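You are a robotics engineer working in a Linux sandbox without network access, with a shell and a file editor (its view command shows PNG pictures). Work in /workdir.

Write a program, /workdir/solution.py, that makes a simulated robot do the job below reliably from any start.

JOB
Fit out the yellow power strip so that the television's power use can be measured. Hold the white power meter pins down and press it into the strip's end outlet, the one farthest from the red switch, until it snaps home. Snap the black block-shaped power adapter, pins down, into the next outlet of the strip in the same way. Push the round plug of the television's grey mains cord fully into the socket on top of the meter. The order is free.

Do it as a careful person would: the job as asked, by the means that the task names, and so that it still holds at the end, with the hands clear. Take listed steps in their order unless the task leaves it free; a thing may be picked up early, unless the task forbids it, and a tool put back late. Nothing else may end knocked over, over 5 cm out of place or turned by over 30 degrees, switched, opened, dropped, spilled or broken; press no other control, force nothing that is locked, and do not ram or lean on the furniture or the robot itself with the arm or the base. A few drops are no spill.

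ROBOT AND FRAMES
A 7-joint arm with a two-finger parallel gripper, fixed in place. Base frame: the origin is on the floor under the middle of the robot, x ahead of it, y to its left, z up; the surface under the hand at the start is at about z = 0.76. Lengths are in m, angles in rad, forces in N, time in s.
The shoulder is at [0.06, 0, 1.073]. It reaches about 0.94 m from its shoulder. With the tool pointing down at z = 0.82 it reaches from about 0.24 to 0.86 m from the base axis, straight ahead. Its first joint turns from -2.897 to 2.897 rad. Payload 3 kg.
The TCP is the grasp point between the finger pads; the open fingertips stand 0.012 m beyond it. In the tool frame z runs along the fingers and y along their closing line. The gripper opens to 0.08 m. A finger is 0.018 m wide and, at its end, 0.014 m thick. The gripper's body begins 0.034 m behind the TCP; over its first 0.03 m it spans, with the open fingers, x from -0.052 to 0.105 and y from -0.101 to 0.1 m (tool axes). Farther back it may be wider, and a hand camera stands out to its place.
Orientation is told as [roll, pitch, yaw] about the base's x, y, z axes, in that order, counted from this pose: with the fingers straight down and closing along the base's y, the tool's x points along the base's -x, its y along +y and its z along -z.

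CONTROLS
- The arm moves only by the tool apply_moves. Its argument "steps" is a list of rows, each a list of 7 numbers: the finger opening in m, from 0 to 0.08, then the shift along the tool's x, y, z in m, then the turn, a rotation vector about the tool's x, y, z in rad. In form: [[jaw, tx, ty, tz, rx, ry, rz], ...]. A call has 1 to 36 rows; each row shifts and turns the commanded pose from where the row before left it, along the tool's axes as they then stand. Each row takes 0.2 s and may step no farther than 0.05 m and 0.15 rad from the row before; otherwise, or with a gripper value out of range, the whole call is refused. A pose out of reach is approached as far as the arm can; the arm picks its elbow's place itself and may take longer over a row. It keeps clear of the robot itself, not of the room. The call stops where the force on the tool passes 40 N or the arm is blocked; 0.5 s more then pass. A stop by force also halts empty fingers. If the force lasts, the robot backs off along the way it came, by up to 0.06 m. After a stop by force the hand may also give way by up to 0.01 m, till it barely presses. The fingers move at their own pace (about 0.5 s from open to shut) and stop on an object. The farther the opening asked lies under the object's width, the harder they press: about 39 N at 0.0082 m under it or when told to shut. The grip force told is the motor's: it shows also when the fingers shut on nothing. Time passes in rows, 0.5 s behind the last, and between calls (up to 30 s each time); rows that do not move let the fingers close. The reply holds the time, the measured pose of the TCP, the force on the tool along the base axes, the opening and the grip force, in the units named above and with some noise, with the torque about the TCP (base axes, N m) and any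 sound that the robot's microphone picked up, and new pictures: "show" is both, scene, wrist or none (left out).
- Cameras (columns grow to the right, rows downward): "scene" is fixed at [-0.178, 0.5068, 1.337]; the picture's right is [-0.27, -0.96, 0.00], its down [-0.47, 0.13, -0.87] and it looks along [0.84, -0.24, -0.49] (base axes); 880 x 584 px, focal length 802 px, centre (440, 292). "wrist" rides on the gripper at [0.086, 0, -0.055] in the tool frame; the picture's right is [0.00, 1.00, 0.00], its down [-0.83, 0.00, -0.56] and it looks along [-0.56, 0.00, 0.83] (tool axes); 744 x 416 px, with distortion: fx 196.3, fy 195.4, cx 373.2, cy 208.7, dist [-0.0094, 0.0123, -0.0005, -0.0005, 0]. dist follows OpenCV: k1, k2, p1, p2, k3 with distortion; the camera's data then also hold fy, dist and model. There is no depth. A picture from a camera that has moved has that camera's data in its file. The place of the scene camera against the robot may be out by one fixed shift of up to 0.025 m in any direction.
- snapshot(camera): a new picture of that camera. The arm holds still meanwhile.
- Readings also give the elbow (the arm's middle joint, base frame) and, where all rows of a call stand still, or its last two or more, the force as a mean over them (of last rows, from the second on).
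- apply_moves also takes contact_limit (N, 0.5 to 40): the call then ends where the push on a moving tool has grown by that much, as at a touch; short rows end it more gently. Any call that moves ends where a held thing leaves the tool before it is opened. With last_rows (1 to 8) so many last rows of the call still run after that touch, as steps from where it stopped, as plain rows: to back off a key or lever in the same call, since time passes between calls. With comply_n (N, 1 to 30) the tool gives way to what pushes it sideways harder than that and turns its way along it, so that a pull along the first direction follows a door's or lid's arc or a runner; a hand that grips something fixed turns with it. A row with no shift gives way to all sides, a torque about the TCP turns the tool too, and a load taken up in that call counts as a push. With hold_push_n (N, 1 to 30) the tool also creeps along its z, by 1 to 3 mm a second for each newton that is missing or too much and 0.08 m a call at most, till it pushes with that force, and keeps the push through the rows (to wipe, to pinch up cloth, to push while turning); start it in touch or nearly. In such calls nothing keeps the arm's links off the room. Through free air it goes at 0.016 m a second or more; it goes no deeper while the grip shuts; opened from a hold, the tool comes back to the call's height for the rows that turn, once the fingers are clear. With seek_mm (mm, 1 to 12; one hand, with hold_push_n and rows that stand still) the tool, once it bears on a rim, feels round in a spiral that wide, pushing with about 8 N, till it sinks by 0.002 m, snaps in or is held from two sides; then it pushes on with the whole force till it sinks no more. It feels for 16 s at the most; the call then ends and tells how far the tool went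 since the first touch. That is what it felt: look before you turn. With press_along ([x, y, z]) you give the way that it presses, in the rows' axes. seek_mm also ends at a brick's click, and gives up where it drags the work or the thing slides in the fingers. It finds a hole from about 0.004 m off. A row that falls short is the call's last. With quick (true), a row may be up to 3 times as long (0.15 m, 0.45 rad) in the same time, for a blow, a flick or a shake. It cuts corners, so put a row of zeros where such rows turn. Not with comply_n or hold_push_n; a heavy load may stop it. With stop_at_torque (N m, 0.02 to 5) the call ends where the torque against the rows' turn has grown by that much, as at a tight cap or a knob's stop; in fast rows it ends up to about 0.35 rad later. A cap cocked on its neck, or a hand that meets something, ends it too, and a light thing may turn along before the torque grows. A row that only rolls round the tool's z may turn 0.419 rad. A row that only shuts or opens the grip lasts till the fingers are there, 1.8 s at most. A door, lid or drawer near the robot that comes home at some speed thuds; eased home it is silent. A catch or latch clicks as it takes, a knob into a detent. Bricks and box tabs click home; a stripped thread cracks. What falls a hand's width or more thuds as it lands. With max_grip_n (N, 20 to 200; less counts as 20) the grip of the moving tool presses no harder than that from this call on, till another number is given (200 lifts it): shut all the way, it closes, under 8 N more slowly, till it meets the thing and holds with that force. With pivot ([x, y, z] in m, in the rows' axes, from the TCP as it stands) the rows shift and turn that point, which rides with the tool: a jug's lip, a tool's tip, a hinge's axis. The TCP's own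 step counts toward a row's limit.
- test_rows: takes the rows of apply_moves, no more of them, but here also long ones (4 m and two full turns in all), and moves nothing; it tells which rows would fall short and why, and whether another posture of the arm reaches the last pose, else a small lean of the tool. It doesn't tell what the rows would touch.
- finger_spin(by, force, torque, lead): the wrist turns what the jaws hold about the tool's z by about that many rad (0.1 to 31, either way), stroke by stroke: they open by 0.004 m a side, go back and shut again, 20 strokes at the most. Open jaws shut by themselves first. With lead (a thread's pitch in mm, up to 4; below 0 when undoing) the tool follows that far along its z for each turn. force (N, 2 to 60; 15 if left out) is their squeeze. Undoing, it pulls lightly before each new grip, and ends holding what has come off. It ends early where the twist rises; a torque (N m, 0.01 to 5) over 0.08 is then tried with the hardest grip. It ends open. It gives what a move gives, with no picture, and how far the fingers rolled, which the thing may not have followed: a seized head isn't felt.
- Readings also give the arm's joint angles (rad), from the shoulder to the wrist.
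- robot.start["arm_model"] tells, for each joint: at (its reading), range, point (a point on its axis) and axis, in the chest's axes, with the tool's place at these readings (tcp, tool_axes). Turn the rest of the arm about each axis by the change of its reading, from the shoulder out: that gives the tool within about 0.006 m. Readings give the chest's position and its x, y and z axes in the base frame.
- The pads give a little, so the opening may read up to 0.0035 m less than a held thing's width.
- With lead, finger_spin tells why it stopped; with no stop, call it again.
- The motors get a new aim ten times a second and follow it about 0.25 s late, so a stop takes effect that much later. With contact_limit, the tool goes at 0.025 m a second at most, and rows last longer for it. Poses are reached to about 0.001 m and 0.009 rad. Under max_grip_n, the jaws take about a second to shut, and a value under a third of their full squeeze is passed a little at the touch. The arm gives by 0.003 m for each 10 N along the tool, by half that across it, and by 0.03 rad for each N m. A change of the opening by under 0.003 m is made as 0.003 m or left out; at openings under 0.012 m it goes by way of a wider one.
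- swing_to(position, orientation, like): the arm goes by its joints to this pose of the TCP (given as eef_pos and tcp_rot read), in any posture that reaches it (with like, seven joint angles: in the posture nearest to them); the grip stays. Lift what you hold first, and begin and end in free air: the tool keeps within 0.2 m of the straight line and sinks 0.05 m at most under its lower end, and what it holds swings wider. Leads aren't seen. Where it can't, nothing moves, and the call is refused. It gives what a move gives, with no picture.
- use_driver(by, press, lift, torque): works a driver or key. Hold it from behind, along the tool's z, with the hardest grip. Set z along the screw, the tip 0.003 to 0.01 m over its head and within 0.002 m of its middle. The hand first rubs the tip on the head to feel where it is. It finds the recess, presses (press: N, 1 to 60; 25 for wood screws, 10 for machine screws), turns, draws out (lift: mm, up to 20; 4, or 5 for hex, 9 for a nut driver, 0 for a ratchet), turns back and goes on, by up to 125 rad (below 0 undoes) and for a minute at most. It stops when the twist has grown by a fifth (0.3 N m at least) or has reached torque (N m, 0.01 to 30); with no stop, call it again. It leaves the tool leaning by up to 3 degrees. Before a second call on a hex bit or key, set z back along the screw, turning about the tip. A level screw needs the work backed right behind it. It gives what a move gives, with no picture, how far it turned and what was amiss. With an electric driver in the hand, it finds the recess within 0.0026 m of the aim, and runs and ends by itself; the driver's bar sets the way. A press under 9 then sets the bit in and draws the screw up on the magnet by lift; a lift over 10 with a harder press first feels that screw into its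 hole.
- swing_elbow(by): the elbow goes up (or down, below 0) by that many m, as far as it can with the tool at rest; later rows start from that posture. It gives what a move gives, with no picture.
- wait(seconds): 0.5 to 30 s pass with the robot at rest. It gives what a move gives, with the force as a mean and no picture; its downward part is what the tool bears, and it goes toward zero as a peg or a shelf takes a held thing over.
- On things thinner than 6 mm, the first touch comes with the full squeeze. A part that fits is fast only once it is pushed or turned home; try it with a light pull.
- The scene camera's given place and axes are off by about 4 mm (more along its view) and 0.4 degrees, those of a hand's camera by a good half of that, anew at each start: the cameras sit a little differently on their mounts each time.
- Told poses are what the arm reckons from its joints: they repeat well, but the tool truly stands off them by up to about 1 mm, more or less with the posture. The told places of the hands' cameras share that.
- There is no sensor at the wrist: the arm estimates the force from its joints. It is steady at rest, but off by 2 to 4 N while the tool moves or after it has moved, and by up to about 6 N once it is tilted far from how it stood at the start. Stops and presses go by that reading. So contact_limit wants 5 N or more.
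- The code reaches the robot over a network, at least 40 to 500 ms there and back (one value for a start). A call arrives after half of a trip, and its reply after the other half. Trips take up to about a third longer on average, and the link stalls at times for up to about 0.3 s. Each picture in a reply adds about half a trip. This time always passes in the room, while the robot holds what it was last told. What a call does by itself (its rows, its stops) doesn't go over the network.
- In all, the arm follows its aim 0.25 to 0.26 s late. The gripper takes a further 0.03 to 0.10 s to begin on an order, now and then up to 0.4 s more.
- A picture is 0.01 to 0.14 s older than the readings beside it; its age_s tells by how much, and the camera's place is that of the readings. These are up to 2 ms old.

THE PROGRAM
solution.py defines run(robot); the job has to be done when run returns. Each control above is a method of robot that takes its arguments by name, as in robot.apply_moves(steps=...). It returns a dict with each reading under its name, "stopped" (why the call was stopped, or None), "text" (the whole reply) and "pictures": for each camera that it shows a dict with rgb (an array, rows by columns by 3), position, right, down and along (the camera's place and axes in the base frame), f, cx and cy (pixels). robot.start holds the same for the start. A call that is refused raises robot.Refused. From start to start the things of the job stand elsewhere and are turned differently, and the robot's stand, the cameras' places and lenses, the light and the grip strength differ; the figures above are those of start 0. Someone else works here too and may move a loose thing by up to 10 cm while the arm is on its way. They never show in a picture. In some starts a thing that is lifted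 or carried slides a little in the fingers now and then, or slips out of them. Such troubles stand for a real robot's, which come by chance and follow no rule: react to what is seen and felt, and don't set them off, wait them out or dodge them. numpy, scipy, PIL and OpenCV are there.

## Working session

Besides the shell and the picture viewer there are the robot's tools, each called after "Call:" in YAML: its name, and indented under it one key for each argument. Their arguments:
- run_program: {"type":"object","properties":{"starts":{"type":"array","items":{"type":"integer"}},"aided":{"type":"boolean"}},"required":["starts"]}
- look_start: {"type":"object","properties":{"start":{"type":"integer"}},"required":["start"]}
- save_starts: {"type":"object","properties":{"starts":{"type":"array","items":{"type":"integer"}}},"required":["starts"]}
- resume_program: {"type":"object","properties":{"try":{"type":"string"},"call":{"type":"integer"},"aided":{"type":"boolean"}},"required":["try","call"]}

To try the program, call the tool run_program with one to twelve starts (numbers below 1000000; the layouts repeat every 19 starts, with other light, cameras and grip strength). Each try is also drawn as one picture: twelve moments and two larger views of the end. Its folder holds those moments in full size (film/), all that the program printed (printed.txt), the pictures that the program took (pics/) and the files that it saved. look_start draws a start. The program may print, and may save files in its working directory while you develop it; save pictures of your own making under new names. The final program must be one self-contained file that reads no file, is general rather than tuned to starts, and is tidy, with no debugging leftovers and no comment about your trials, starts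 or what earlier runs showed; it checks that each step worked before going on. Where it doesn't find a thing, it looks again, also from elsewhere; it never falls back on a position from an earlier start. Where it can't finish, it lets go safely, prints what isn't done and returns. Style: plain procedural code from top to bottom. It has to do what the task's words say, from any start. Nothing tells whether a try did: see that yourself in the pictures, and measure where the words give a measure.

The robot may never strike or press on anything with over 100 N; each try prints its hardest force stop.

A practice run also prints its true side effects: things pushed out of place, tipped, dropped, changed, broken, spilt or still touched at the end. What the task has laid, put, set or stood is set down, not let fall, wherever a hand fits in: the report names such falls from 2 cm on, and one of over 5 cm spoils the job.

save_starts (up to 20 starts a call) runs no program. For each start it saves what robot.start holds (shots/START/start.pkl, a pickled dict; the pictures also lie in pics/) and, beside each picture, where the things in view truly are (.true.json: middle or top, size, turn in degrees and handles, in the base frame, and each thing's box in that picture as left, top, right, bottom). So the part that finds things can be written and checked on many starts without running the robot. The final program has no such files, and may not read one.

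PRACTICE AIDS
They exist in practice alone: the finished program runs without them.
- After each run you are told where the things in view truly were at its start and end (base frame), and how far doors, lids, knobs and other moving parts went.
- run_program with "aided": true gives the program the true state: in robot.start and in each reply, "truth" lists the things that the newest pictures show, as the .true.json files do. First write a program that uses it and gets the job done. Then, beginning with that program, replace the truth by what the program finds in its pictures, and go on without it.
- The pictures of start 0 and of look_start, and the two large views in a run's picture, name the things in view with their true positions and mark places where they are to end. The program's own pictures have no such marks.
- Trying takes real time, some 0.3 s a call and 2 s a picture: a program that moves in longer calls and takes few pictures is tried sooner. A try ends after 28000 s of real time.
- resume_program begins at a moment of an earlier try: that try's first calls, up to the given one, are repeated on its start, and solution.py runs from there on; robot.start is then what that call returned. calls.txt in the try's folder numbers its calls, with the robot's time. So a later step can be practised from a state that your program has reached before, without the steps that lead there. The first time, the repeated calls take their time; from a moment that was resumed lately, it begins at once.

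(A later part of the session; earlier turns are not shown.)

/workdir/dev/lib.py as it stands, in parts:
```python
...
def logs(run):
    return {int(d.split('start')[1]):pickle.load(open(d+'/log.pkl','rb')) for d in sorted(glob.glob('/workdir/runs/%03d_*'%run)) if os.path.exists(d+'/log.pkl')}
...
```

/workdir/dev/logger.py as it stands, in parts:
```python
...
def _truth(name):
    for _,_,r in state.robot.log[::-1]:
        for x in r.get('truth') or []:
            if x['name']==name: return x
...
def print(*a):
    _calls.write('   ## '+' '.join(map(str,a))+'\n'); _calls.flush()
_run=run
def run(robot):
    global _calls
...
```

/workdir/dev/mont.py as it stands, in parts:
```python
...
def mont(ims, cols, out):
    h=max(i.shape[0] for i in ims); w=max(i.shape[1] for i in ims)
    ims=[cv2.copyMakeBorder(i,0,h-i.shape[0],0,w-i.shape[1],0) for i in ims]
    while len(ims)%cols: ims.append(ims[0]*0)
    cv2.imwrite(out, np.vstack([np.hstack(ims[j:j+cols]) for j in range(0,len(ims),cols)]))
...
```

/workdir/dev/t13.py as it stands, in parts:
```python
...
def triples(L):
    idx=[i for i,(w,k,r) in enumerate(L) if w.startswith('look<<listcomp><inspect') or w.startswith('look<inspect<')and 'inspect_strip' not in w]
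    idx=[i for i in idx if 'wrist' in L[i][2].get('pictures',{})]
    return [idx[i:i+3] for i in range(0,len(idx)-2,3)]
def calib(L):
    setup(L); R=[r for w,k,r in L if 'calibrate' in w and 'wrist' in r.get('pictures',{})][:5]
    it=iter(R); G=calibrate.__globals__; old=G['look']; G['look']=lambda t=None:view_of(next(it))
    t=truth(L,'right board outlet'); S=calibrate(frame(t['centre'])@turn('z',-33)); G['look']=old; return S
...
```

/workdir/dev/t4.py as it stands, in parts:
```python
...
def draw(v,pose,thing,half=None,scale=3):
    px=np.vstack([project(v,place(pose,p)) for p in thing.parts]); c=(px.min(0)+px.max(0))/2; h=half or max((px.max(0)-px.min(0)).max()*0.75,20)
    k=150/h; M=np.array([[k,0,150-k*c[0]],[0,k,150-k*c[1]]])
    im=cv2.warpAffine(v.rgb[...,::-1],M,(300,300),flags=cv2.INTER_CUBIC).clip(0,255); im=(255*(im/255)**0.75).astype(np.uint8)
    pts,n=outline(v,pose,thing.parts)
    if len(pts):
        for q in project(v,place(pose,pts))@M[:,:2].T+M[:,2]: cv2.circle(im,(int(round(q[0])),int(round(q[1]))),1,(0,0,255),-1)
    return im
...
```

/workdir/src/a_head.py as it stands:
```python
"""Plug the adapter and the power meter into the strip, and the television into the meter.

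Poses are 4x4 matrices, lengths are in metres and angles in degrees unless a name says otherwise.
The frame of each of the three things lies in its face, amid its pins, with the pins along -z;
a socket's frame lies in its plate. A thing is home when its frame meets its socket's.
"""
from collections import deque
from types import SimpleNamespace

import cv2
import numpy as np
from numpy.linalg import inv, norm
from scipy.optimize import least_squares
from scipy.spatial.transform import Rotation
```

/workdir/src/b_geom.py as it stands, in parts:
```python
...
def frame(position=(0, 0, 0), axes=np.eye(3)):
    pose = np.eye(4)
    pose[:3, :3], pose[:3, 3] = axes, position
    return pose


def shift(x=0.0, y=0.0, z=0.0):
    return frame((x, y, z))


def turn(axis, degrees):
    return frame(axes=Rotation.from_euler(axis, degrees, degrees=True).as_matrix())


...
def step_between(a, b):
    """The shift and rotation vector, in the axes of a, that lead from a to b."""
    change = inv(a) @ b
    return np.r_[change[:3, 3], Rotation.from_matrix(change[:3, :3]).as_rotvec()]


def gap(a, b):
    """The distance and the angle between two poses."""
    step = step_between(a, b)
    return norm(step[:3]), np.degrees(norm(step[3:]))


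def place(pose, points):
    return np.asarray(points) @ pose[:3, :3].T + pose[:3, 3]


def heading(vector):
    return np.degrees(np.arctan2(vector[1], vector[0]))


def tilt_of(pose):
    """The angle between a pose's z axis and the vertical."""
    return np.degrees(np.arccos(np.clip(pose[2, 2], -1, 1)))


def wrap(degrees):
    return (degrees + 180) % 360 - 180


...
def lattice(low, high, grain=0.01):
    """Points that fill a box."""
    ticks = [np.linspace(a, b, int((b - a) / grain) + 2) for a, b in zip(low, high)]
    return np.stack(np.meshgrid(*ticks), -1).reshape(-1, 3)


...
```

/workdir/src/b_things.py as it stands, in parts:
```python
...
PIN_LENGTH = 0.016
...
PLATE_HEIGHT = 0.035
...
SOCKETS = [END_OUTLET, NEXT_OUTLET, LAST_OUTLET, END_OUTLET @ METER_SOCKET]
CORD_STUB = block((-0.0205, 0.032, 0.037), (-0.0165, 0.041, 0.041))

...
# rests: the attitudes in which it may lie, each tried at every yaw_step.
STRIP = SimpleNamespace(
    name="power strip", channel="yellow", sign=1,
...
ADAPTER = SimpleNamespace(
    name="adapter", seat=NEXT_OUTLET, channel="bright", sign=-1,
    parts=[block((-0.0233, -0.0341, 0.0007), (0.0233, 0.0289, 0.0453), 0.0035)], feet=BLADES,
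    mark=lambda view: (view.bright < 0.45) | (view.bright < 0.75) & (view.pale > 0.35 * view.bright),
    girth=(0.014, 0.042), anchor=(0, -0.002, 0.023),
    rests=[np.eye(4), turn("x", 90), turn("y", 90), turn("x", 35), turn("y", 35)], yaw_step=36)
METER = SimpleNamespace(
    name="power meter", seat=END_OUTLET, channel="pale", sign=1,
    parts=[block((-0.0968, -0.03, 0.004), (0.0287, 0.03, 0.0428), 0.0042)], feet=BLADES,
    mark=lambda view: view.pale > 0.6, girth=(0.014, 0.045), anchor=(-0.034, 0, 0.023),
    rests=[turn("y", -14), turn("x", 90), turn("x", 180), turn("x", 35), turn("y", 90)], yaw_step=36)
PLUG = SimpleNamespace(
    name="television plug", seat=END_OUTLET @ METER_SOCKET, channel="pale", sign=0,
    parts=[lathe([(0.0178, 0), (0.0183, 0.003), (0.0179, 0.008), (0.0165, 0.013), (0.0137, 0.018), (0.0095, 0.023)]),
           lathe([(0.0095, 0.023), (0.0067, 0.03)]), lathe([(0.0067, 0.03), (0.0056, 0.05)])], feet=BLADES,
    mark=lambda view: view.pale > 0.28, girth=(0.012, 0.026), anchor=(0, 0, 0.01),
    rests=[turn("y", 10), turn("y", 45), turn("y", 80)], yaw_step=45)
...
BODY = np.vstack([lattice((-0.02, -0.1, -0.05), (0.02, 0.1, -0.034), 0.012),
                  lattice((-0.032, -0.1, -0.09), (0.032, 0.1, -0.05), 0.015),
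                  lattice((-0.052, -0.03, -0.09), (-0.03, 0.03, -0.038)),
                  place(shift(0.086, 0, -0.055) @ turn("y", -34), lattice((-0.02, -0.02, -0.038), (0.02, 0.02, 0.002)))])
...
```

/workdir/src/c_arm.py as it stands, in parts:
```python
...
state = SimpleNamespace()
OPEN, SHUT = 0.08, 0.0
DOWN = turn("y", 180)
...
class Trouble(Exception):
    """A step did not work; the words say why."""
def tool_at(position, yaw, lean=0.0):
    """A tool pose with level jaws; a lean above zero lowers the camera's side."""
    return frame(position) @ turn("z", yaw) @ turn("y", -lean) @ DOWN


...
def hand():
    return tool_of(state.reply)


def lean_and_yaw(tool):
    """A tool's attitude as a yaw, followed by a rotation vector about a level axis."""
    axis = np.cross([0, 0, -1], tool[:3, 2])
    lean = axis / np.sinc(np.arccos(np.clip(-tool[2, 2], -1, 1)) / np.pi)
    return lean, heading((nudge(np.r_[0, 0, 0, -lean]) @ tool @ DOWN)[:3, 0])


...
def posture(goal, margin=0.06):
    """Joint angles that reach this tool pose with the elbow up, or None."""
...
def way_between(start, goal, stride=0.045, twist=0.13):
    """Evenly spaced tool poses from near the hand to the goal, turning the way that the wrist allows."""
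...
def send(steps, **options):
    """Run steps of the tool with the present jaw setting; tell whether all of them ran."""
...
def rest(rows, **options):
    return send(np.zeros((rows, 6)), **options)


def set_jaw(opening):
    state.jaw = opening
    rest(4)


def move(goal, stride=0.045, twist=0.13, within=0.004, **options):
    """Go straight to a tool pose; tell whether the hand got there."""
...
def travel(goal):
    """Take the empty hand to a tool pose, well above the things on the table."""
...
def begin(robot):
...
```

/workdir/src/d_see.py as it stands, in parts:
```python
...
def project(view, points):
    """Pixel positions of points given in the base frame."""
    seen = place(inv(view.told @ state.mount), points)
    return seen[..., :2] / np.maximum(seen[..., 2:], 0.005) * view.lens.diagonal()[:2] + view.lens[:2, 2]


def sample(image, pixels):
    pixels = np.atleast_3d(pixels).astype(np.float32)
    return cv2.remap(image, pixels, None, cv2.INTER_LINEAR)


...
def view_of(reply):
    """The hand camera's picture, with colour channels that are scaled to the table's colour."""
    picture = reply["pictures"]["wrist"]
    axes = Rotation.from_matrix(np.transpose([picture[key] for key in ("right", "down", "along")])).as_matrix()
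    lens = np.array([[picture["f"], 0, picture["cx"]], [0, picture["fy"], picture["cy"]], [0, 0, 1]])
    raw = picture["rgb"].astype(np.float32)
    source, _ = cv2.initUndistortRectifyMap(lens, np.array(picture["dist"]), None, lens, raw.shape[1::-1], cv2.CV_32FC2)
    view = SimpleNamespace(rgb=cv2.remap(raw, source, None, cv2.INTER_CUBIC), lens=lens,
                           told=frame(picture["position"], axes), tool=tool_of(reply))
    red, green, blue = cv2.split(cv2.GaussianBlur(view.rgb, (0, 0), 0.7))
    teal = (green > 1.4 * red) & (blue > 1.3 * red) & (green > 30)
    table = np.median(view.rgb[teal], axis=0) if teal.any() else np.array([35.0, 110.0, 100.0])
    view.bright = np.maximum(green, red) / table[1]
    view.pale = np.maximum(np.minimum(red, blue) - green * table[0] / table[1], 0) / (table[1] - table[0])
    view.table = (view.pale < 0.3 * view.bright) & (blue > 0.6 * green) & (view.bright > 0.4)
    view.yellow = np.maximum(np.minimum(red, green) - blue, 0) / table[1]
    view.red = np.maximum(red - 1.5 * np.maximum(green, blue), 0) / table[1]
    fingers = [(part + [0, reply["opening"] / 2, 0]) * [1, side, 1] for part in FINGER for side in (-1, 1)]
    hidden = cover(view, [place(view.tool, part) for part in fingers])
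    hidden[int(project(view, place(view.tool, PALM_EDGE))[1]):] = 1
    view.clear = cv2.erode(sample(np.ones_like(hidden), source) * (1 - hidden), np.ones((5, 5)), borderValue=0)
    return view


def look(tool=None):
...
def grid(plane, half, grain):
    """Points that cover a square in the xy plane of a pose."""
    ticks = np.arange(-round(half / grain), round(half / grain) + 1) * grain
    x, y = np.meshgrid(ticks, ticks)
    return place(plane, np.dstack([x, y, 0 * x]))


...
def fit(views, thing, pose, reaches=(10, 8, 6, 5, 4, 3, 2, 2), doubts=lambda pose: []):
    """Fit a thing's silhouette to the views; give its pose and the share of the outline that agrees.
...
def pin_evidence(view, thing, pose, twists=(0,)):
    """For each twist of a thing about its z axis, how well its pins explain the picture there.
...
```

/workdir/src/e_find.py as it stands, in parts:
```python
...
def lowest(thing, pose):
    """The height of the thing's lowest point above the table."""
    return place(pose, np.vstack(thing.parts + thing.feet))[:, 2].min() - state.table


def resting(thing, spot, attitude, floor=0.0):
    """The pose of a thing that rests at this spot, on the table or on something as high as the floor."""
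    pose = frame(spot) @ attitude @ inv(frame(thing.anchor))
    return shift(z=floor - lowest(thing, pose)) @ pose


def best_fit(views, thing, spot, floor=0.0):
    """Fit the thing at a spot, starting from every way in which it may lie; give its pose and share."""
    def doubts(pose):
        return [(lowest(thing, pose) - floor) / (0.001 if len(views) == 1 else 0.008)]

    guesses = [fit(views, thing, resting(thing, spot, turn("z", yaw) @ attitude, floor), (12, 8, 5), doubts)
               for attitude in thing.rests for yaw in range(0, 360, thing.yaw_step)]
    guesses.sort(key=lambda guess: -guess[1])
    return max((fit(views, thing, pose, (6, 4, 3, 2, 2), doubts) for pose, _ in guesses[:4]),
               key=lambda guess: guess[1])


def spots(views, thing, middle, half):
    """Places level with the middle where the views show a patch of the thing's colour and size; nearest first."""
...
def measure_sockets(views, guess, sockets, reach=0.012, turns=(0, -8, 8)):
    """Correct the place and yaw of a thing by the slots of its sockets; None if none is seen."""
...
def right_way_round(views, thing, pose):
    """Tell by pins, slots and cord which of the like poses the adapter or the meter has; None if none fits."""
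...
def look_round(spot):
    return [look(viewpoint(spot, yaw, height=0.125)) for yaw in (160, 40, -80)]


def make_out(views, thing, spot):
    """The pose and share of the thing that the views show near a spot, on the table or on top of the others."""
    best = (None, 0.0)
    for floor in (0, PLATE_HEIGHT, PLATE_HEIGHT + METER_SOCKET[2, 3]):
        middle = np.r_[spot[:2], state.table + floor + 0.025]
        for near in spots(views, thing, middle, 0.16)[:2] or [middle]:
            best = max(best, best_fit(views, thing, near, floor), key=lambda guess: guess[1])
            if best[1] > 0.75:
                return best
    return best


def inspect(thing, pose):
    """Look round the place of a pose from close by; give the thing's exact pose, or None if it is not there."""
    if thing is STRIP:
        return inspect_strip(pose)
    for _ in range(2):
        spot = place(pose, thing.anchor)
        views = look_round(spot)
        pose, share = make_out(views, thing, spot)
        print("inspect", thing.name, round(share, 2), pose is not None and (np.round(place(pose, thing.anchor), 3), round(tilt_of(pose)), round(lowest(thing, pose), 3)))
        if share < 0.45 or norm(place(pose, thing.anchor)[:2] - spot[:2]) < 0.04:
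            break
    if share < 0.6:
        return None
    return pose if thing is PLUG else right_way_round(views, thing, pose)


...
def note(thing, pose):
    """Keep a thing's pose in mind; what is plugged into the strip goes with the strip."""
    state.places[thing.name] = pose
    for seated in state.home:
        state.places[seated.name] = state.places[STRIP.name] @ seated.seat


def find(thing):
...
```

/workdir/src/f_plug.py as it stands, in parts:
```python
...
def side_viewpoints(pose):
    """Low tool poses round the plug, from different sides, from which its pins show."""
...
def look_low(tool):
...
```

```bash
cd /workdir; cat > src/f_grasp.py <<'E'
# ---------------------------------------------------------------- grasping

def bounds(thing):
    points = np.vstack(thing.parts)
    return points.min(axis=0), points.max(axis=0)


def inside(points, thing, margin):
    """Which points, given in a thing's frame, lie within a margin of the box round it."""
    low, high = bounds(thing)
    return np.all((points > low - margin) & (points < high + margin), axis=-1)


def finger_points(opening):
    """Points that fill the fingers, in the tool's frame."""
    finger = np.array([(x, opening / 2 + y + max(0, -0.4 * z), z) for x in (-0.01, 0, 0.01)
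                       for y in (0, 0.007, 0.014) for z in np.linspace(-0.03, 0.012, 7)])
    return np.vstack([finger, finger * [1, -1, 1]])


def crowding(points, thing):
    """How many of these points may lie in something; infinite if one lies in the table or a known thing.

    A point counts as free where some view shows the bare table or the strip under it. The given thing is left out.
    """
    if points[:, 2].min() < state.table + 0.004:
        return np.inf
    points = points[points[:, 2] < state.table + 0.13]
    for other in (STRIP, *state.home):
        if other is not thing and inside(place(inv(state.places[other.name]), points), other, 0.003).any():
            return np.inf
    if thing is not None:
        points = points[~inside(place(inv(state.places[thing.name]), points), thing, 0.004)]
    for view in state.views:
        if len(points):
            pixels = project(view, points)[:, None]
            over_strip = (sample(view.yellow, pixels)[:, 0] > 0.4) & (points[:, 2] > state.table + 0.04)
            points = points[(sample(view.table, pixels)[:, 0] == 0) & ~over_strip]
    return len(points)


def hand_crowding(tool, opening, thing):
    """The crowding of the open hand as it is lowered to this pose."""
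    fingers = place(tool, finger_points(opening))
    return crowding(np.vstack([place(tool, BODY), fingers, fingers + [0, 0, 0.02], fingers + [0, 0, 0.04]]), thing)


def can_reach(tool, rise=0.07):
    return posture(tool) is not None and posture(shift(z=rise) @ tool) is not None


def grip(tool, width, cost=0):
    """A way to hold a thing: the tool's pose in the thing's frame, the width between the pads, and a cost."""
    return SimpleNamespace(tool=tool, width=width, opening=min(width + 0.024, OPEN), cost=cost)


def pressing_grips(thing):
    """The grips in which a thing can be pressed into a socket; the deeper ones hold it more safely."""
    if thing is PLUG:
        return [grip(tool_at(NECK, yaw, lean), 0.0108, 5 * abs(lean))
                for yaw in range(0, 360, 10) for lean in (0, -10, 10, -20, 20, -30, 30, -45, 45)]
    if thing is ADAPTER:
        middle, sides = (0, -0.002), ((90, 0.048, 0), (-90, 0.048, 30), (0, 0.064, 60), (180, 0.064, 60))
    else:
        middle, sides = (-0.004, 0), ((180, 0.06, 0), (0, 0.06, 100))
    return [grip(tool_at((*middle, height), yaw, lean), width, cost + extra) for yaw, width, cost in sides
            for height, lean, extra in ((0.019, 0, 0), (0.028, 0, 40), (0.028, -18, 80), (0.028, 18, 80))]


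def turning_grips(thing):
    """Grips from all round the adapter or the meter that keep off its pins and keys."""
    low, high = bounds(thing)
    middle, inner, grips = (low + high) / 2, (high - low) / 2 - 0.014, []
    for axis, width in ((0, 0.048), (1, 0.064)) if thing is ADAPTER else ((1, 0.06), (2, 0.039)):
        for angle in np.radians(np.arange(0, 360, 11.25)):
            back = np.roll([0, np.cos(angle), np.sin(angle)], axis)
            point = middle + np.clip(0.08 * back, -inner, inner)
            for x in (low[0] + 0.009, -0.02) if axis == 2 else point[:1]:
                for across in (np.eye(3)[axis], -np.eye(3)[axis]):
                    tool = frame((x, *point[1:]), np.transpose([np.cross(back, across), across, -back]))
                    if not inside(place(tool, BODY), thing, 0.003).any():
                        grips.append(grip(tool, width))
    return grips


def grip_cost(thing, pose, way):
    """How awkward it is to hold the thing in this way where it has this pose."""
    tool = pose @ way.tool
    lean = tilt_of(tool @ DOWN)
    crowd = hand_crowding(tool, way.opening, thing) if lean < 60 else np.inf
    if crowd > 70:
        return np.inf
    tried = sum(gap(tool, other)[0] < 0.015 and gap(tool, other)[1] < 15 for other in state.blocked)
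    return way.cost + 5 * crowd + lean ** 2 / 40 + 200 * abs(tool[2, 1]) + 500 * tried


def usable_grips(thing, pose, grips):
    """Those of the grips, with their costs, that the hand can take where the thing lies; the best first."""
    costs = [grip_cost(thing, pose, way) for way in grips]
    for index in np.argsort(costs):
        if np.isfinite(costs[index]) and can_reach(pose @ grips[index].tool):
            yield grips[index], costs[index]


def wrist_turn(start, goal):
    """How far the wrist has to turn between two tool poses."""
    first, last = (wrap(lean_and_yaw(tool)[1] - heading(tool[:3, 3]) - 45) for tool in (start, goal))
    return abs(last - first)


def check_unmoved(thing, pose):
    def doubts(other):
        return step_between(pose, other)[2:] / [0.001, 0.03, 0.03, 0.05]

    seen, share = fit([look()], thing, pose, (8, 6, 4, 3, 2), doubts)
    print("unmoved", round(share, 2), np.round(step_between(pose, seen) * 1000))
    if share < 0.4 or norm(place(seen, thing.anchor) - place(pose, thing.anchor)) > 0.006:
        raise Trouble(f"the {thing.name} is no longer where it was")


def take(thing, pose, way):
    """Grasp a thing where it lies."""
    tool = pose @ way.tool
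    print("take", thing.name, "yaw", np.round(lean_and_yaw(tool)[1]), "lean", round(tilt_of(tool @ DOWN)), "theta", round(tilt_of(way.tool @ DOWN)), "crowd", hand_crowding(tool, way.opening, thing))
    state.jaw = way.opening
    travel(shift(z=0.07) @ tool)
    check_unmoved(thing, pose)
    if not move(tool, within=0.0012, contact_limit=10):
        state.blocked.append(tool)
        raise Trouble(f"the hand met something on its way to the {thing.name}")
    check_unmoved(thing, pose)
    set_jaw(SHUT)
    state.load = SimpleNamespace(thing=thing, held=inv(way.tool), way=way, taken=pose)
    check_held()


def check_held():
    load = state.load
    if abs(state.reply["opening"] - load.way.width) > 0.0035:
        note(load.thing, hand() @ load.held)
        raise Trouble(f"the {load.thing.name} is not between the fingers")


def carry(pose, **options):
    """Move the hand so that the thing in it goes straight to this pose."""
    arrived = move(pose @ inv(state.load.held), **{"stride": 0.012, "twist": 0.07, **options})
    check_held()
    if not arrived:
        raise Trouble(f"the {state.load.thing.name} could not be carried on")


def transport(pose):
    """Carry the held thing to a pose, a finger's width over whatever is in the way, so that it cannot fall far."""
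    load, tool = state.load, pose @ inv(state.load.held)
    shape = np.vstack([lattice(*bounds(load.thing)), *load.thing.feet])
    shape = np.vstack([place(load.held, shape), finger_points(load.way.width), BODY])
    way, rises = way_between(hand(), tool, 0.012, 0.07), []
    for step in way:
        points = place(step, shape) - [0, 0, 0.006]
        tries = state.table + 0.005 - points[:, 2].min() + np.arange(0, 0.14, 0.005)
        rises.append(min(tries, key=lambda rise: crowding(points + [0, 0, rise], load.thing) + 2000 * rise))
    stops = [hand(), *(shift(z=rise) @ step for rise, step in zip(maximum_filter1d(rises, 3), way))]
    print("transport", [int(1000 * lowest(load.thing, stop @ load.held)) for stop in stops])
    steps = []
    for start, goal in zip(stops, stops[1:]):
        count = int(gap(start, goal)[0] / 0.015) + 1
        steps += [step_between(start, goal) / count] * count
    arrived = send(steps)
    check_held()
    if not arrived:
        raise Trouble(f"the {load.thing.name} met something on its way")
    carry(pose)


def measure_held(view):
    """Find how the thing sits in the fingers, which may have changed."""
    load, before = state.load, state.load.held
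    grip_point = inv(before)[:3, 3]
    across = inv(before)[:3, 1]

    def doubts(pose):
        held = inv(view.tool) @ pose
        roll = 0.05 if load.thing is PLUG else 0.01
        return [place(held, grip_point)[1] / 0.0004, *((held[:3, :3] @ across)[[0, 2]] / roll)]

    pose, share = fit([view], load.thing, view.tool @ before, (12, 8, 6, 4, 3, 2, 2), doubts)
    if share < 0.8:
        starts = [shift(x, 0, z) @ turn("y", angle) @ before for x in (-0.006, 0.006) for z in (-0.003, 0.008)
                  for angle in (-30, -12, 12, 30)]
        pose, share = max([(pose, share + 0.05)] + [fit([view], load.thing, view.tool @ start, doubts=doubts)
                                                    for start in starts], key=lambda entry: entry[1])
    print("held", round(share, 2), np.round(step_between(inv(before), inv(pose) @ view.tool) * [1e3, 1e3, 1e3, 57.3, 57.3, 57.3], 1))
    if share < 0.45:
        raise Trouble(f"the {load.thing.name} cannot be made out in the fingers")
    load.held = inv(view.tool) @ pose


def let_go():
    """Open the fingers and lift the hand clear."""
    set_jaw(state.load.way.opening)
    note(state.load.thing, hand() @ state.load.held)
    state.load = None
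    move(shift(z=0.08) @ hand(), stride=0.02, within=0.01)


def free_spot(thing, near, room):
    """A place on the bare table, in easy reach and close to the given point, with room round it."""
    grain = 0.005
    points = grid(shift(near[0], near[1], state.table + 0.01), 0.4, grain)
    free = inside(place(inv(state.places[thing.name]), points), thing, 0.02)
    for view in state.views:
        free |= sample(view.table, project(view, points)) > 0
    space = cv2.distanceTransform(cv2.medianBlur(free.astype(np.uint8), 3), cv2.DIST_L2, 5) * grain
    cost = (norm(points[..., :2] - near[:2], axis=2) + 6 * np.maximum(room - space, 0)
            + 3 * np.maximum(abs(norm(points[..., :2], axis=2) - 0.6) - 0.1, 0))
    return points.reshape(-1, 3)[cost.argmin()]


def set_down(pose, push=5):
    """Lower the held thing until it bears on what is under this pose."""
    transport(shift(z=0.01) @ pose)
    move(shift(z=-0.012) @ pose @ inv(state.load.held), stride=0.002, contact_limit=push)


def turn_over(thing, pose, socket):
    """Set a thing that lies awkwardly down again, a step nearer to standing on its pins."""
    spot = free_spot(thing, place(pose, thing.anchor), 0.09)
    outward = np.r_[spot[:2] / norm(spot[:2]), 0]
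    if thing is ADAPTER:
        stages = [(0, np.eye(4)), (1, turn("x", 90)), (1, turn("y", 90)), (1, turn("y", -90)), (2, turn("x", 180))]
    else:
        stages = [(0, turn("y", -14)), (1, turn("y", 90)), (2, turn("x", 90)), (2, turn("x", -90)), (2, turn("x", 180))]
    options = []
    for way, cost in usable_grips(thing, pose, turning_grips(thing)):
        for steps_left, attitude in stages:
            for yaw in range(0, 360, 30):
                goal = resting(thing, spot, turn("z", yaw) @ attitude)
                next_side = goal[:3, 2] if steps_left == 1 else -goal[:3, 0]
                facing = -goal[:3, 0] @ socket[:3, 0] if steps_left == 0 else next_side @ outward
                spin = wrist_turn(pose @ way.tool, goal @ way.tool)
                options.append((cost + grip_cost(thing, goal, way) + 500 * steps_left + 50 * facing + spin / 3, way, goal))
    for cost, way, goal in sorted(options, key=lambda option: option[0]):
        if np.isfinite(cost) and can_reach(goal @ way.tool):
            print("turn over", round(cost), round(tilt_of(pose)), "->", round(tilt_of(goal)), np.round(spot, 3), "lean", round(tilt_of(goal @ way.tool @ DOWN)))
            take(thing, pose, way)
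            set_down(goal)
            let_go()
            return
    raise Trouble(f"there is no way to take hold of the {thing.name}")


E
cat >> src/f_plug.py <<'E'
def find_twist(pose):
    """The plug's pose, turned about its axis to where its pins are."""
    tops = list(state.views)[-3:]
    sides = [look_low(tool) for tool in side_viewpoints(pose)]
    pose, share = fit(tops + sides, PLUG, pose, (4, 3, 2, 2))
    twists = np.arange(-180, 180, 2)
    evidence = sum((pin_evidence(view, PLUG, pose, twists) for view in tops + sides), np.zeros(len(twists)))
    best = twists[evidence.argmax()]
    print("twist", round(share, 2), round(evidence.max(), 2), round(evidence[abs(wrap(twists - best)) > 20].max(), 2), "yaw", round(heading((pose @ turn("z", best))[:3, 0])))
    if share < 0.4 or evidence.max() < 1.1 * evidence[abs(wrap(twists - best)) > 20].max():
        raise Trouble("the plug's pins cannot be made out")
    return pose @ turn("z", best)


def upright(tool):
    """The tool pose without its lean."""
    return tool_at(tool[:3, 3], lean_and_yaw(tool)[1])


def straighten():
    """Stand the plug on its pins and swing the hand upright over it; the neck turns between the pads."""
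    load = state.load
    spot = free_spot(PLUG, place(load.taken, PLUG.anchor), 0.04)
    for _ in range(3):
        if tilt_of(inv(load.held) @ DOWN) < 7:
            return
        way = grip(inv(load.held), load.way.width)
        stands = [resting(PLUG, spot, turn("z", yaw)) for yaw in range(0, 360, 15)]
        stands = [stand for stand in stands if can_reach(stand @ way.tool) and can_reach(upright(stand @ way.tool))]
        if not stands:
            break
        set_down(min(stands, key=lambda stand: grip_cost(PLUG, stand, way) + wrist_turn(hand(), stand @ way.tool)), 20)
        stand = hand() @ load.held
        print("stand", state.reply["force"], round(tilt_of(stand), 1))
        move(upright(hand()), twist=0.05, within=0.01)
        load.held = inv(hand()) @ stand
        carry(shift(z=0.02) @ stand)
        measure_held(look())
    raise Trouble("the plug cannot be straightened in the fingers")


E
cat > src/g_insert.py <<'E'
# ---------------------------------------------------------------- plugging in

def height_over(socket):
    """How far the held thing's face stands over the socket's plate."""
    return (inv(socket) @ hand() @ state.load.held)[2, 3]


def downward():
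    """The direction of the held thing's pins, in the tool's axes."""
    return -state.load.held[:3, 2]


def lower(distance, limit):
    """Go along the pins until the push has grown by the limit."""
    count = int(distance / 0.002) + 1
    send([np.r_[downward() * distance / count, 0, 0, 0]] * count, contact_limit=limit)


def ease_off():
    """Take the push off the held thing without drawing it out."""
    for _ in range(4):
        rest(1)
        push = -np.dot(state.reply["force"], hand()[:3, :3] @ downward())
        if push < 7:
            return
        send([np.r_[-downward() * push * 0.0003, 0, 0, 0]])


def press_home(socket):
    """Push on a thing whose pins are in the slots; tell whether it snapped."""
    state.sounds = ""
    for limit in (32, 35, 38):
        lower(max(height_over(socket), 0) + 0.016, limit)
        rest(2)
        print("press", limit, state.sounds, round(height_over(socket) * 1000, 1), state.reply["force"])
        ease_off()
        if "snap" in state.sounds:
            return True
        check_held()
    return False


def feel_in(socket):
    """Lower the held thing onto the socket and feel for the slots; tell whether the pins went in."""
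    carry(socket @ shift(z=PIN_LENGTH + 0.004), within=0.0006, stride=0.01)
    lower(0.011, 6)
    print("touch", round(height_over(socket) * 1000, 1))
    if height_over(socket) > PIN_LENGTH - 0.004:
        rest(3, hold_push_n=12, seek_mm=4, press_along=downward().tolist())
        print("seek", np.round(step_between(socket, hand() @ state.load.held) * [1e3, 1e3, 1e3, 57.3, 57.3, 57.3], 1), str(state.reply["stopped"])[17:60])
    check_held()
    return height_over(socket) < PIN_LENGTH - 0.004


def take_aim(socket):
    """From a place with a view of both, measure the held thing and the socket again; give the socket."""
    load, thing = state.load, state.load.thing
    if thing is PLUG:
        transport(socket @ shift(*(-0.02 * inv(load.held)[:2, 0]), PIN_LENGTH + 0.012))
        marks = [np.eye(4)]
    else:
        side = np.sign((inv(socket) @ load.taken)[1, 3])
        transport(socket @ shift(0.01, 0.09 * side, PIN_LENGTH + 0.012 - PLATE_HEIGHT))
        marks = [inv(thing.seat) @ outlet for outlet in SOCKETS[:3]]
    view = look()
    measure_held(view)
    seen = measure_sockets([view], socket, marks)
    if seen is None:
        raise Trouble("the socket is no longer where it was")
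    print("socket", np.round(step_between(socket, seen) * [1e3, 1e3, 1e3, 57.3, 57.3, 57.3], 1))
    note(STRIP, seen @ inv(thing.seat))
    return seen


def insert(socket):
    """Carry the held thing to the socket and get its pins into the slots; give the socket's pose."""
    load = state.load
    socket = take_aim(socket)
    over = socket @ shift(z=PIN_LENGTH + 0.012)
    transport(over)
    for twist in (0, 6, -12, 18, -24) if load.thing is PLUG else (0, 0, 0):
        measure_held(look())
        load.held = load.held @ turn("z", twist)
        carry(over)
        if feel_in(socket):
            return socket
        ease_off()
        carry(shift(z=0.012) @ hand() @ load.held)
    raise Trouble(f"the pins of the {load.thing.name} do not find the slots")


E
cat > src/h_main.py <<'E'
# ---------------------------------------------------------------- the job

def put_back():
    """After a mishap, set down whatever is still in the fingers and lift the hand clear."""
    load = state.load
    if load is not None and state.reply["opening"] > 0.004:
        try:
            ease_off()
            if gap(hand() @ load.held, load.taken)[0] > 0.008:
                set_down(load.taken)
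        except Trouble as trouble:
            print(f"While putting it back: {trouble}.")
        if state.reply["opening"] > 0.004:
            move(shift(z=-0.12) @ hand(), stride=0.005, contact_limit=5)
            let_go()
    state.load = None
    move(shift(z=0.08) @ hand(), stride=0.02, within=0.01)


def depth_in(socket, pose):
    """How far a thing's face stands over a socket that its pins are in; infinite if they are not."""
    offset = step_between(socket, pose)
    print("depth", np.round(offset * [1e3, 1e3, 1e3, 57.3, 57.3, 57.3], 1))
    entered = norm(offset[:2]) < 0.005 and offset[2] < PIN_LENGTH - 0.004 and tilt_of(pose) < 12
    return offset[2] if entered else np.inf


def choose_grip(thing, pose, socket):
    """The best grip that suits both where the thing lies and its socket, or None."""
    options = []
    for way, cost in islice(usable_grips(thing, pose, pressing_grips(thing)), 40):
        there = grip(upright(way.tool), way.width) if thing is PLUG else way
        if np.isfinite(hand_crowding(socket @ there.tool, way.opening, thing)) and can_reach(socket @ there.tool):
            options.append((cost + wrist_turn(pose @ way.tool, socket @ there.tool) / 3, way))
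    return min(options, key=lambda option: option[0])[1] if options else None


def is_seated(thing, tolerance):
    """Look whether a thing sits in its socket with no more than this gap."""
    socket = state.places[STRIP.name] @ thing.seat
    pose, share = fit(look_round(place(socket, thing.anchor)), thing, socket)
    print("seated", thing.name, round(share, 2))
    return share > 0.5 and depth_in(socket, pose) < tolerance


def advance(thing):
    """Take a thing from wherever it is a step on toward its socket; tell whether it is home."""
    state.views.clear()
    socket = find(STRIP) @ thing.seat
    pose = find(thing)
    depth = depth_in(socket, pose)
    if thing is PLUG:
        pose = find_twist(pose) if np.isinf(depth) else socket @ shift(z=depth)
    way = choose_grip(thing, pose, socket)
    if way is None:
        turn_over(thing, pose, socket)
        return False
    take(thing, pose, way)
    if np.isinf(depth):
        if thing is PLUG:
            straighten()
        socket = insert(socket)
    snapped = press_home(socket)
    if thing is PLUG:
        state.headroom = 0.25
    let_go()
    return is_seated(thing, 0.003 if snapped else 0.001)


def plug_in(thing):
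    """Get one thing home, starting afresh after each mishap."""
    for _ in range(6):
        try:
            if advance(thing):
                state.home.append(thing)
                note(STRIP, state.places[STRIP.name])
                return
        except Trouble as trouble:
            print(f"Starting afresh: {trouble}.")
            put_back()


def run(robot):
    begin(robot)
    for thing in (ADAPTER, METER, ADAPTER, METER, PLUG, PLUG):
        if thing not in state.home and (thing is not PLUG or METER in state.home):
            plug_in(thing)
    for thing in (ADAPTER, METER, PLUG):
        print(f"The {thing.name} is {'' if thing in state.home else 'NOT '}plugged in.")
E
python3 - <<'E'
p='/workdir/src/a_head.py'; s=open(p).read()
s=s.replace("from types import","from itertools import islice\nfrom types import").replace("from scipy.optimize","from scipy.ndimage import maximum_filter1d\nfrom scipy.optimize")
open(p,'w').write(s)
p='/workdir/src/b_things.py'; s=open(p).read()
s=s.replace("CORD_STUB =","NECK = (0, 0, 0.042)\nCORD_STUB =")
s=s.replace('''STRIP = SimpleNamespace(''','''class Thing(SimpleNamespace):
    __eq__, __hash__ = object.__eq__, object.__hash__


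STRIP = Thing(''') if 0 else s
open(p,'w').write(s)
p='/workdir/src/d_see.py'; s=open(p).read()
s=s.replace("    view.table = (view.pale < 0.3 * view.bright) & (blue > 0.6 * green) & (view.bright > 0.4)\n","")
s=s.replace("borderValue=0)\n    return view","borderValue=0)\n    view.table = view.clear * ((view.pale < 0.3 * view.bright) & (blue > 0.6 * green) & (view.bright > 0.4))\n    return view")
open(p,'w').write(s)
E
cd dev; python3 t13.py 2>&1 | cut -c1-150
```

```text
0 27 power adapter 0.84 0s truth 0 -45.0 signs [ 0.61  0.02 -0.49]
     -> 1 -45
0 56 power adapter 0.68 1s truth 90 -48.0 signs [1.22 1.   0.17]
     -> 90 176
0 108 power adapter 0.70 1s truth 90 -51.0 signs [0.98 0.64 0.17]
     -> 90 4
0 160 power adapter 0.71 1s truth 90 -52.0 signs [3.11 1.11 0.12]
     -> 89 -28
0 247 power adapter 0.71 1s truth 90 -53.0 signs [3.81 2.   0.32]
     -> 90 9
0 266 power meter 0.94 1s truth 14 -52.0 signs [ 3.    0.   -0.75]
     -> 15 -52
0 305 power meter 0.56 1s truth 90 -54.0 signs [-0.07 -0.65 -0.86]
0 347 power meter 0.38 1s truth 90 147.0 signs [ 0.06 -0.36 -0.38]
1 27 power adapter 0.86 0s truth 0 -45.0 signs [ 0.69  0.01 -0.9 ]
     -> 1 -45
1 56 power adapter 0.81 0s truth 0 -33.0 signs [ 0.8  -0.06 -0.49]
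     -> 7 -33
1 65 power meter 0.57 1s truth 14 -52.0 signs [ 0.    0.   -0.87]
1 100 power meter 0.64 1s truth 0 -33.0 signs [ 0.    0.   -0.88]
1 119 television plug 0.85 0s truth 52 -72.0      -> 52 -85
1 155 television plug 0.90 0s truth 59 -81.0      -> 60 -130
2 27 power adapter 0.86 0s truth 0 -45.0 signs [ 0.74  0.08 -0.65]
     -> 0 -45
2 61 power adapter 0.81 0s truth 1 -33.0 signs [ 0.97 -0.31 -0.36]
     -> 1 -33
2 70 power meter 0.95 0s truth 14 -52.0 signs [ 3.    0.   -0.77]
     -> 15 -52
2 106 power meter 0.90 1s truth 90 -45.0 signs [ 2.31 -0.59 -0.7 ]
     -> 90 -44
2 139 power meter 0.89 1s truth 90 -43.0 signs [ 2.58 -0.57 -0.89]
     -> 90 -42
2 179 power meter 0.62 1s truth 90 -166.0 signs [-0.01 -0.55 -0.8 ]
2 217 power meter 0.60 1s truth 90 -165.0 signs [-0.05 -0.54 -0.81]
```

```bash
cd /workdir/dev; cat > t14.py <<'E'
from t13 import *
A=logs(17); ims=[]
for s,i0,th in ((0,305,METER),(0,347,METER),(1,65,METER),(1,100,METER),(2,179,METER),(0,108,ADAPTER)):
    L=A[s]; calib(L); tr=[t for t in triples(L) if t[0]==i0][0]; V=[view_of(L[i][2]) for i in tr]
    spot=np.array(L[tr[1]][2]['eef_pos'])-[0,0,.125]; p,sh=make_out(V,th,spot+[.03,.03,0])
    T={x['name']:x for x in L[tr[1]][2]['truth']}['power '+th.name.split()[-1]]
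    print(s,i0,round(sh,2),T['centre'],np.round(spots(V,th,[*spot[:2],.785],.16)[:3],3).tolist())
    if th is ADAPTER: p=right_way_round(V,th,p)
    ims+=[cv2.resize(draw(v,p,th,80),(200,200)) for v in V]
mont(ims,6,'../v/a.png')
E
python3 t14.py
```

```text
0 305 0.56 [0.46, 0.361, 0.79] [[0.492, 0.334, 0.785], [0.44, 0.402, 0.785], [0.638, 0.362, 0.785]]
0 347 0.38 [0.473, 0.36, 0.823] []
1 65 0.57 [0.409, 0.359, 0.782] [[0.39, 0.384, 0.785], [0.314, 0.198, 0.785]]
1 100 0.64 [0.571, 0.518, 0.809] [[0.596, 0.501, 0.785]]
2 179 0.62 [0.65, 0.385, 0.79] [[0.666, 0.395, 0.785], [0.624, 0.389, 0.785], [0.692, 0.401, 0.785]]
0 108 0.7 [0.405, 0.475, 0.784] [[0.422, 0.483, 0.785]]
signs [0.98 0.64 0.17]
```

View /workdir/v/a.png

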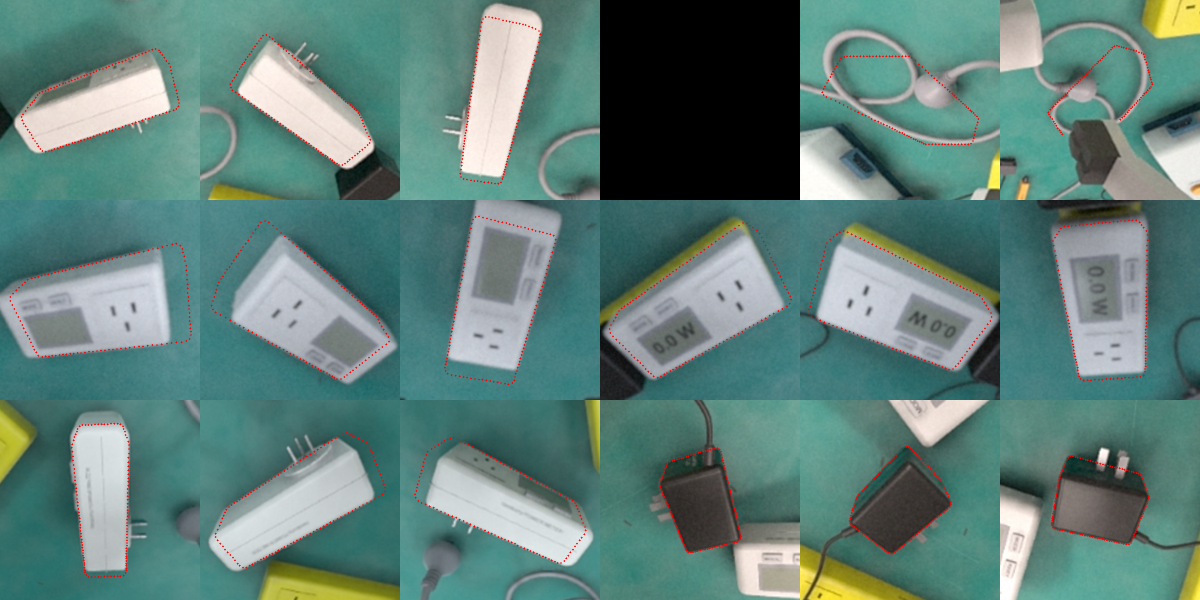

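```bash
cd /workdir; python3 - <<'E'
p='src/e_find.py'; s=open(p).read()
s=s.replace('''    return max((fit(views, thing, pose, (6, 4, 3, 2, 2), doubts) for pose, _ in guesses[:4]),
               key=lambda guess: guess[1])''','''    return max((fit(views, thing, pose @ shift(x=slide), doubts=doubts) for pose, _ in guesses[:4]
                for slide in (0, -0.012, 0.012, -0.025, 0.025)), key=lambda guess: guess[1])''')
open(p,'w').write(s)
E
cd dev; python3 t13.py 2>&1 | grep -A1 meter | cut -c1-150 | paste - - | head -20
```

```text
0 266 power meter 0.95 1s truth 14 -52.0 signs [ 3.    0.   -0.76]	     -> 15 -52
0 305 power meter 0.82 1s truth 90 -54.0 signs [ 1.08 -0.95 -0.96]	     -> 89 -54
0 347 power meter 0.45 2s truth 90 147.0 signs [ 0.   -0.27 -0.3 ]	1 27 power adapter 0.86 0s truth 0 -45.0 signs [ 0.69  0.01 -0.9 ]
--	1 65 power meter 0.96 1s truth 14 -52.0 signs [ 3.   0.  -0.7]
     -> 15 -52	1 100 power meter 0.91 1s truth 0 -33.0 signs [ 3.    0.   -0.72]
     -> 0 -33	--
2 70 power meter 0.95 1s truth 14 -52.0 signs [ 3.    0.   -0.77]	     -> 15 -52
2 106 power meter 0.90 1s truth 90 -45.0 signs [ 2.3  -0.59 -0.71]	     -> 90 -44
2 139 power meter 0.88 0s truth 90 -43.0 signs [ 1.94 -0.62 -0.91]	     -> 90 -42
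2 179 power meter 0.88 1s truth 90 -166.0 signs [ 3.2  -0.54 -0.81]	     -> 90 -166
2 217 power meter 0.86 1s truth 90 -165.0 signs [ 3.74 -0.66 -0.77]	     -> 90 -165
```

```bash
cd /workdir; python3 - <<'E'
p='src/e_find.py'; s=open(p).read()
s=s.replace('''def make_out(views, thing, spot):
    """The pose and share of the thing that the views show near a spot, on the table or on top of the others."""
    best = (None, 0.0)
''','''def make_out(views, thing, guess):
    """The pose and share of the thing that the views show near a guess, on the table or on top of the others."""
    best, spot = fit(views, thing, guess), place(guess, thing.anchor)
''')
s=s.replace("make_out(views, thing, spot)\n","make_out(views, thing, pose)\n").replace("pose is not None and (np.round(place(pose, thing.anchor), 3), round(tilt_of(pose)), round(lowest(thing, pose), 3))","np.round(place(pose, thing.anchor), 3), round(tilt_of(pose)), round(lowest(thing, pose), 3)")
open(p,'w').write(s)
p='dev/logger.py'; s=open(p).read()
s=s.replace("_run=run\n",'''def _spy(name):
    f=globals()[name]
    def g(*a,**k):
        r=f(*a,**k); t=_truth('television plug'); l=state.load
        if t and (name=='find_twist' or l and l.thing is PLUG):
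            p=r if name=='find_twist' else hand()@l.held
            print('  truth plug: dyaw %.0f tilt %s/%.0f d'%(wrap(heading(p[:3,0])-t['yaw']),t.get('tilt'),tilt_of(p)),np.round((place(p,[0,0,.017])-t['centre'])*1e3))
        return r
    globals()[name]=g
_spy('find_twist'); _spy('measure_held')
_run=run
''')
open(p,'w').write(s)
E
cat > dev/build.sh <<'E'
#!/bin/bash
cd /workdir; cat src/*.py $1 dev/logger.py > solution.py; python3 -c "exec(open('solution.py').read())"
E
chmod +x dev/build.sh; dev/build.sh
```

```text
(no output)
```

Call:
run_program:
  starts: [1,2]
  aided: true

```text
start 1: the program ran to its end; ended at 852 s after 468 calls; force stops 0; side effects: none; picture: runs/019_start1/film.png
truly, at the start (base frame, m): second board outlet middle [0.493, 0.57, 0.794], turned -33.0 degrees; right board outlet middle [0.6, 0.5, 0.794], turned -33.0 degrees; television plug middle [0.587, 0.216, 0.786], turned -72.0 degrees; meter outlet middle [0.427, 0.336, 0.82], turned -52.0 degrees; meter reset key middle [0.416, 0.381, 0.81], slid to -0.0 (shut 0.0, open 0.001); power meter middle [0.409, 0.359, 0.782], turned -52.0 degrees; meter mode key middle [0.402, 0.4, 0.804], slid to -0.0 (shut 0.0, open 0.001); light pen plug middle [0.732, 0.168, 0.767], turned 45.0 degrees
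truly, at the end (base frame, m): television plug middle [0.602, 0.498, 0.857], turned -32.0 degrees; meter outlet middle [0.602, 0.497, 0.838], turned -32.0 degrees; meter reset key middle [0.576, 0.537, 0.84], slid to -0.0 (shut 0.0, open 0.001); meter mode key middle [0.555, 0.549, 0.84], slid to -0.0 (shut 0.0, open 0.001); power meter middle [0.571, 0.517, 0.809], turned -32.0 degrees; power adapter middle [0.491, 0.566, 0.811], turned -33.0 degrees; gamepad plug middle [0.756, 0.521, 0.791], turned -91.0 degrees; power board middle [0.478, 0.578, 0.777], turned -33.0 degrees; gamepad cord middle [0.772, 0.595, 0.767]; game cartridge middle [0.901, 0.474, 0.828], turned -91.0 degrees; phono plug middle [0.716, 0.733, 0.765], turned -36.0 degrees; adapter cord middle [0.781, 0.703, 0.771]; sixteen-bit game console middle [0.891, 0.474, 0.794], turned -91.0 degrees; power board switch middle [0.347, 0.663, 0.796], turned to 12.0 degrees (shut -12.0, open 12.0); phono plug middle [0.731, 0.75, 0.765], turned -27.0 degrees; universal remote right key middle [0.767, 0.786, 0.779], slid to -0.0 (shut 0.0, open 0.001)
truly, parts that move: meter reset key slides from 0 (shut) to 1 (open) mm: -0 at the start, -0 to -0 on the way, -0 at the end; meter mode key slides from 0 (shut) to 1 (open) mm: -0 at the start, -0 to -0 on the way, -0 at the end; power board switch turns from -12 (shut) to 12 (open) degrees: 12 at the start, 12 to 12 on the way, 12 at the end; universal remote mute key slides from 0 (shut) to 1 (open) mm: -0 at the start, -0 to -0 on the way, -0 at the end; universal remote louder key slides from 0 (shut) to 1 (open) mm: -0 at the start, -0 to -0 on the way, -0 at the end; universal remote right key slides from 0 (shut) to 1 (open) mm: -0 at the start,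 -0 to -0 on the way, -0 at the end; console power switch slides from 0 (shut) to 12 (open) mm: 12 at the start, 12 to 12 on the way, 12 at the end; console reset button slides from 0 (shut) to 3 (open) mm: -0 at the start, -0 to -0 on the way, -0 at the end

start 2: the program ran to its end; ended at 553 s after 318 calls; force stops 0; side effects: power meter tipped; picture: runs/019_start2/film.png
truly, at the start (base frame, m): second board outlet middle [0.564, 0.57, 0.794], turned -33.0 degrees; right board outlet middle [0.671, 0.5, 0.794], turned -33.0 degrees; television plug middle [0.629, 0.297, 0.793], turned -51.0 degrees; meter outlet middle [0.498, 0.336, 0.82], turned -52.0 degrees; meter reset key middle [0.487, 0.381, 0.81], slid to -0.0 (shut 0.0, open 0.001); meter mode key middle [0.473, 0.4, 0.804], slid to -0.0 (shut 0.0, open 0.001); power meter middle [0.48, 0.359, 0.782], turned -52.0 degrees; power adapter middle [0.45, 0.506, 0.791], turned -45.0 degrees; power board switch middle [0.418, 0.664, 0.796], turned to 12.0 degrees (shut -12.0, open 12.0); power board middle [0.549, 0.579, 0.777], turned -33.0 degrees
truly, at the end (base frame, m): right board outlet middle [0.671, 0.502, 0.794], turned -33.0 degrees; television plug middle [0.629, 0.297, 0.793], turned -51.0 degrees; meter outlet middle [0.617, 0.398, 0.809], turned -34.0 degrees; meter reset key middle [0.59, 0.435, 0.796], slid to -0.0 (shut 0.0, open 0.001); power meter middle [0.576, 0.402, 0.787], turned -34.0 degrees; meter mode key middle [0.57, 0.448, 0.796], slid to -0.0 (shut 0.0, open 0.001); power adapter middle [0.562, 0.569, 0.81], turned -33.0 degrees; power board middle [0.549, 0.58, 0.777], turned -33.0 degrees; gamepad plug middle [0.826, 0.521, 0.791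], turned -91.0 degrees; console reset button middle [0.932, 0.402, 0.831], slid to -0.0 (shut 0.0, open 0.003); console power switch middle [0.933, 0.434, 0.832], slid to 0.012 (shut 0.0, open 0.012); gamepad cord middle [0.843, 0.595, 0.767]; phono plug middle [0.92, 0.312, 0.765], turned 164.0 degrees; game cartridge middle [0.972, 0.474, 0.828], turned -91.0 degrees; sixteen-bit game console middle [0.962, 0.474, 0.794], turned -91.0 degrees
truly, parts that move: meter reset key slides from 0 (shut) to 1 (open) mm: -0 at the start, -0 to -0 on the way, -0 at the end; meter mode key slides from 0 (shut) to 1 (open) mm: -0 at the start, -0 to -0 on the way, -0 at the end; power board switch turns from -12 (shut) to 12 (open) degrees: 12 at the start, 12 to 12 on the way, 12 at the end; console power switch slides from 0 (shut) to 12 (open) mm: 12 at the start, 12 to 12 on the way, 12 at the end; console reset button slides from 0 (shut) to 3 (open) mm: -0 at the start, -0 to -0 on the way, -0 at the end; universal remote mute key slides from 0 (shut) to 1 (open) mm: -0 at the start, -0 to -0 on the way, -0 at the end; universal remote louder key slides from 0 (shut) to 1 (open) mm: -0 at the start, -0 to -0 on the way, -0 at the end
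```

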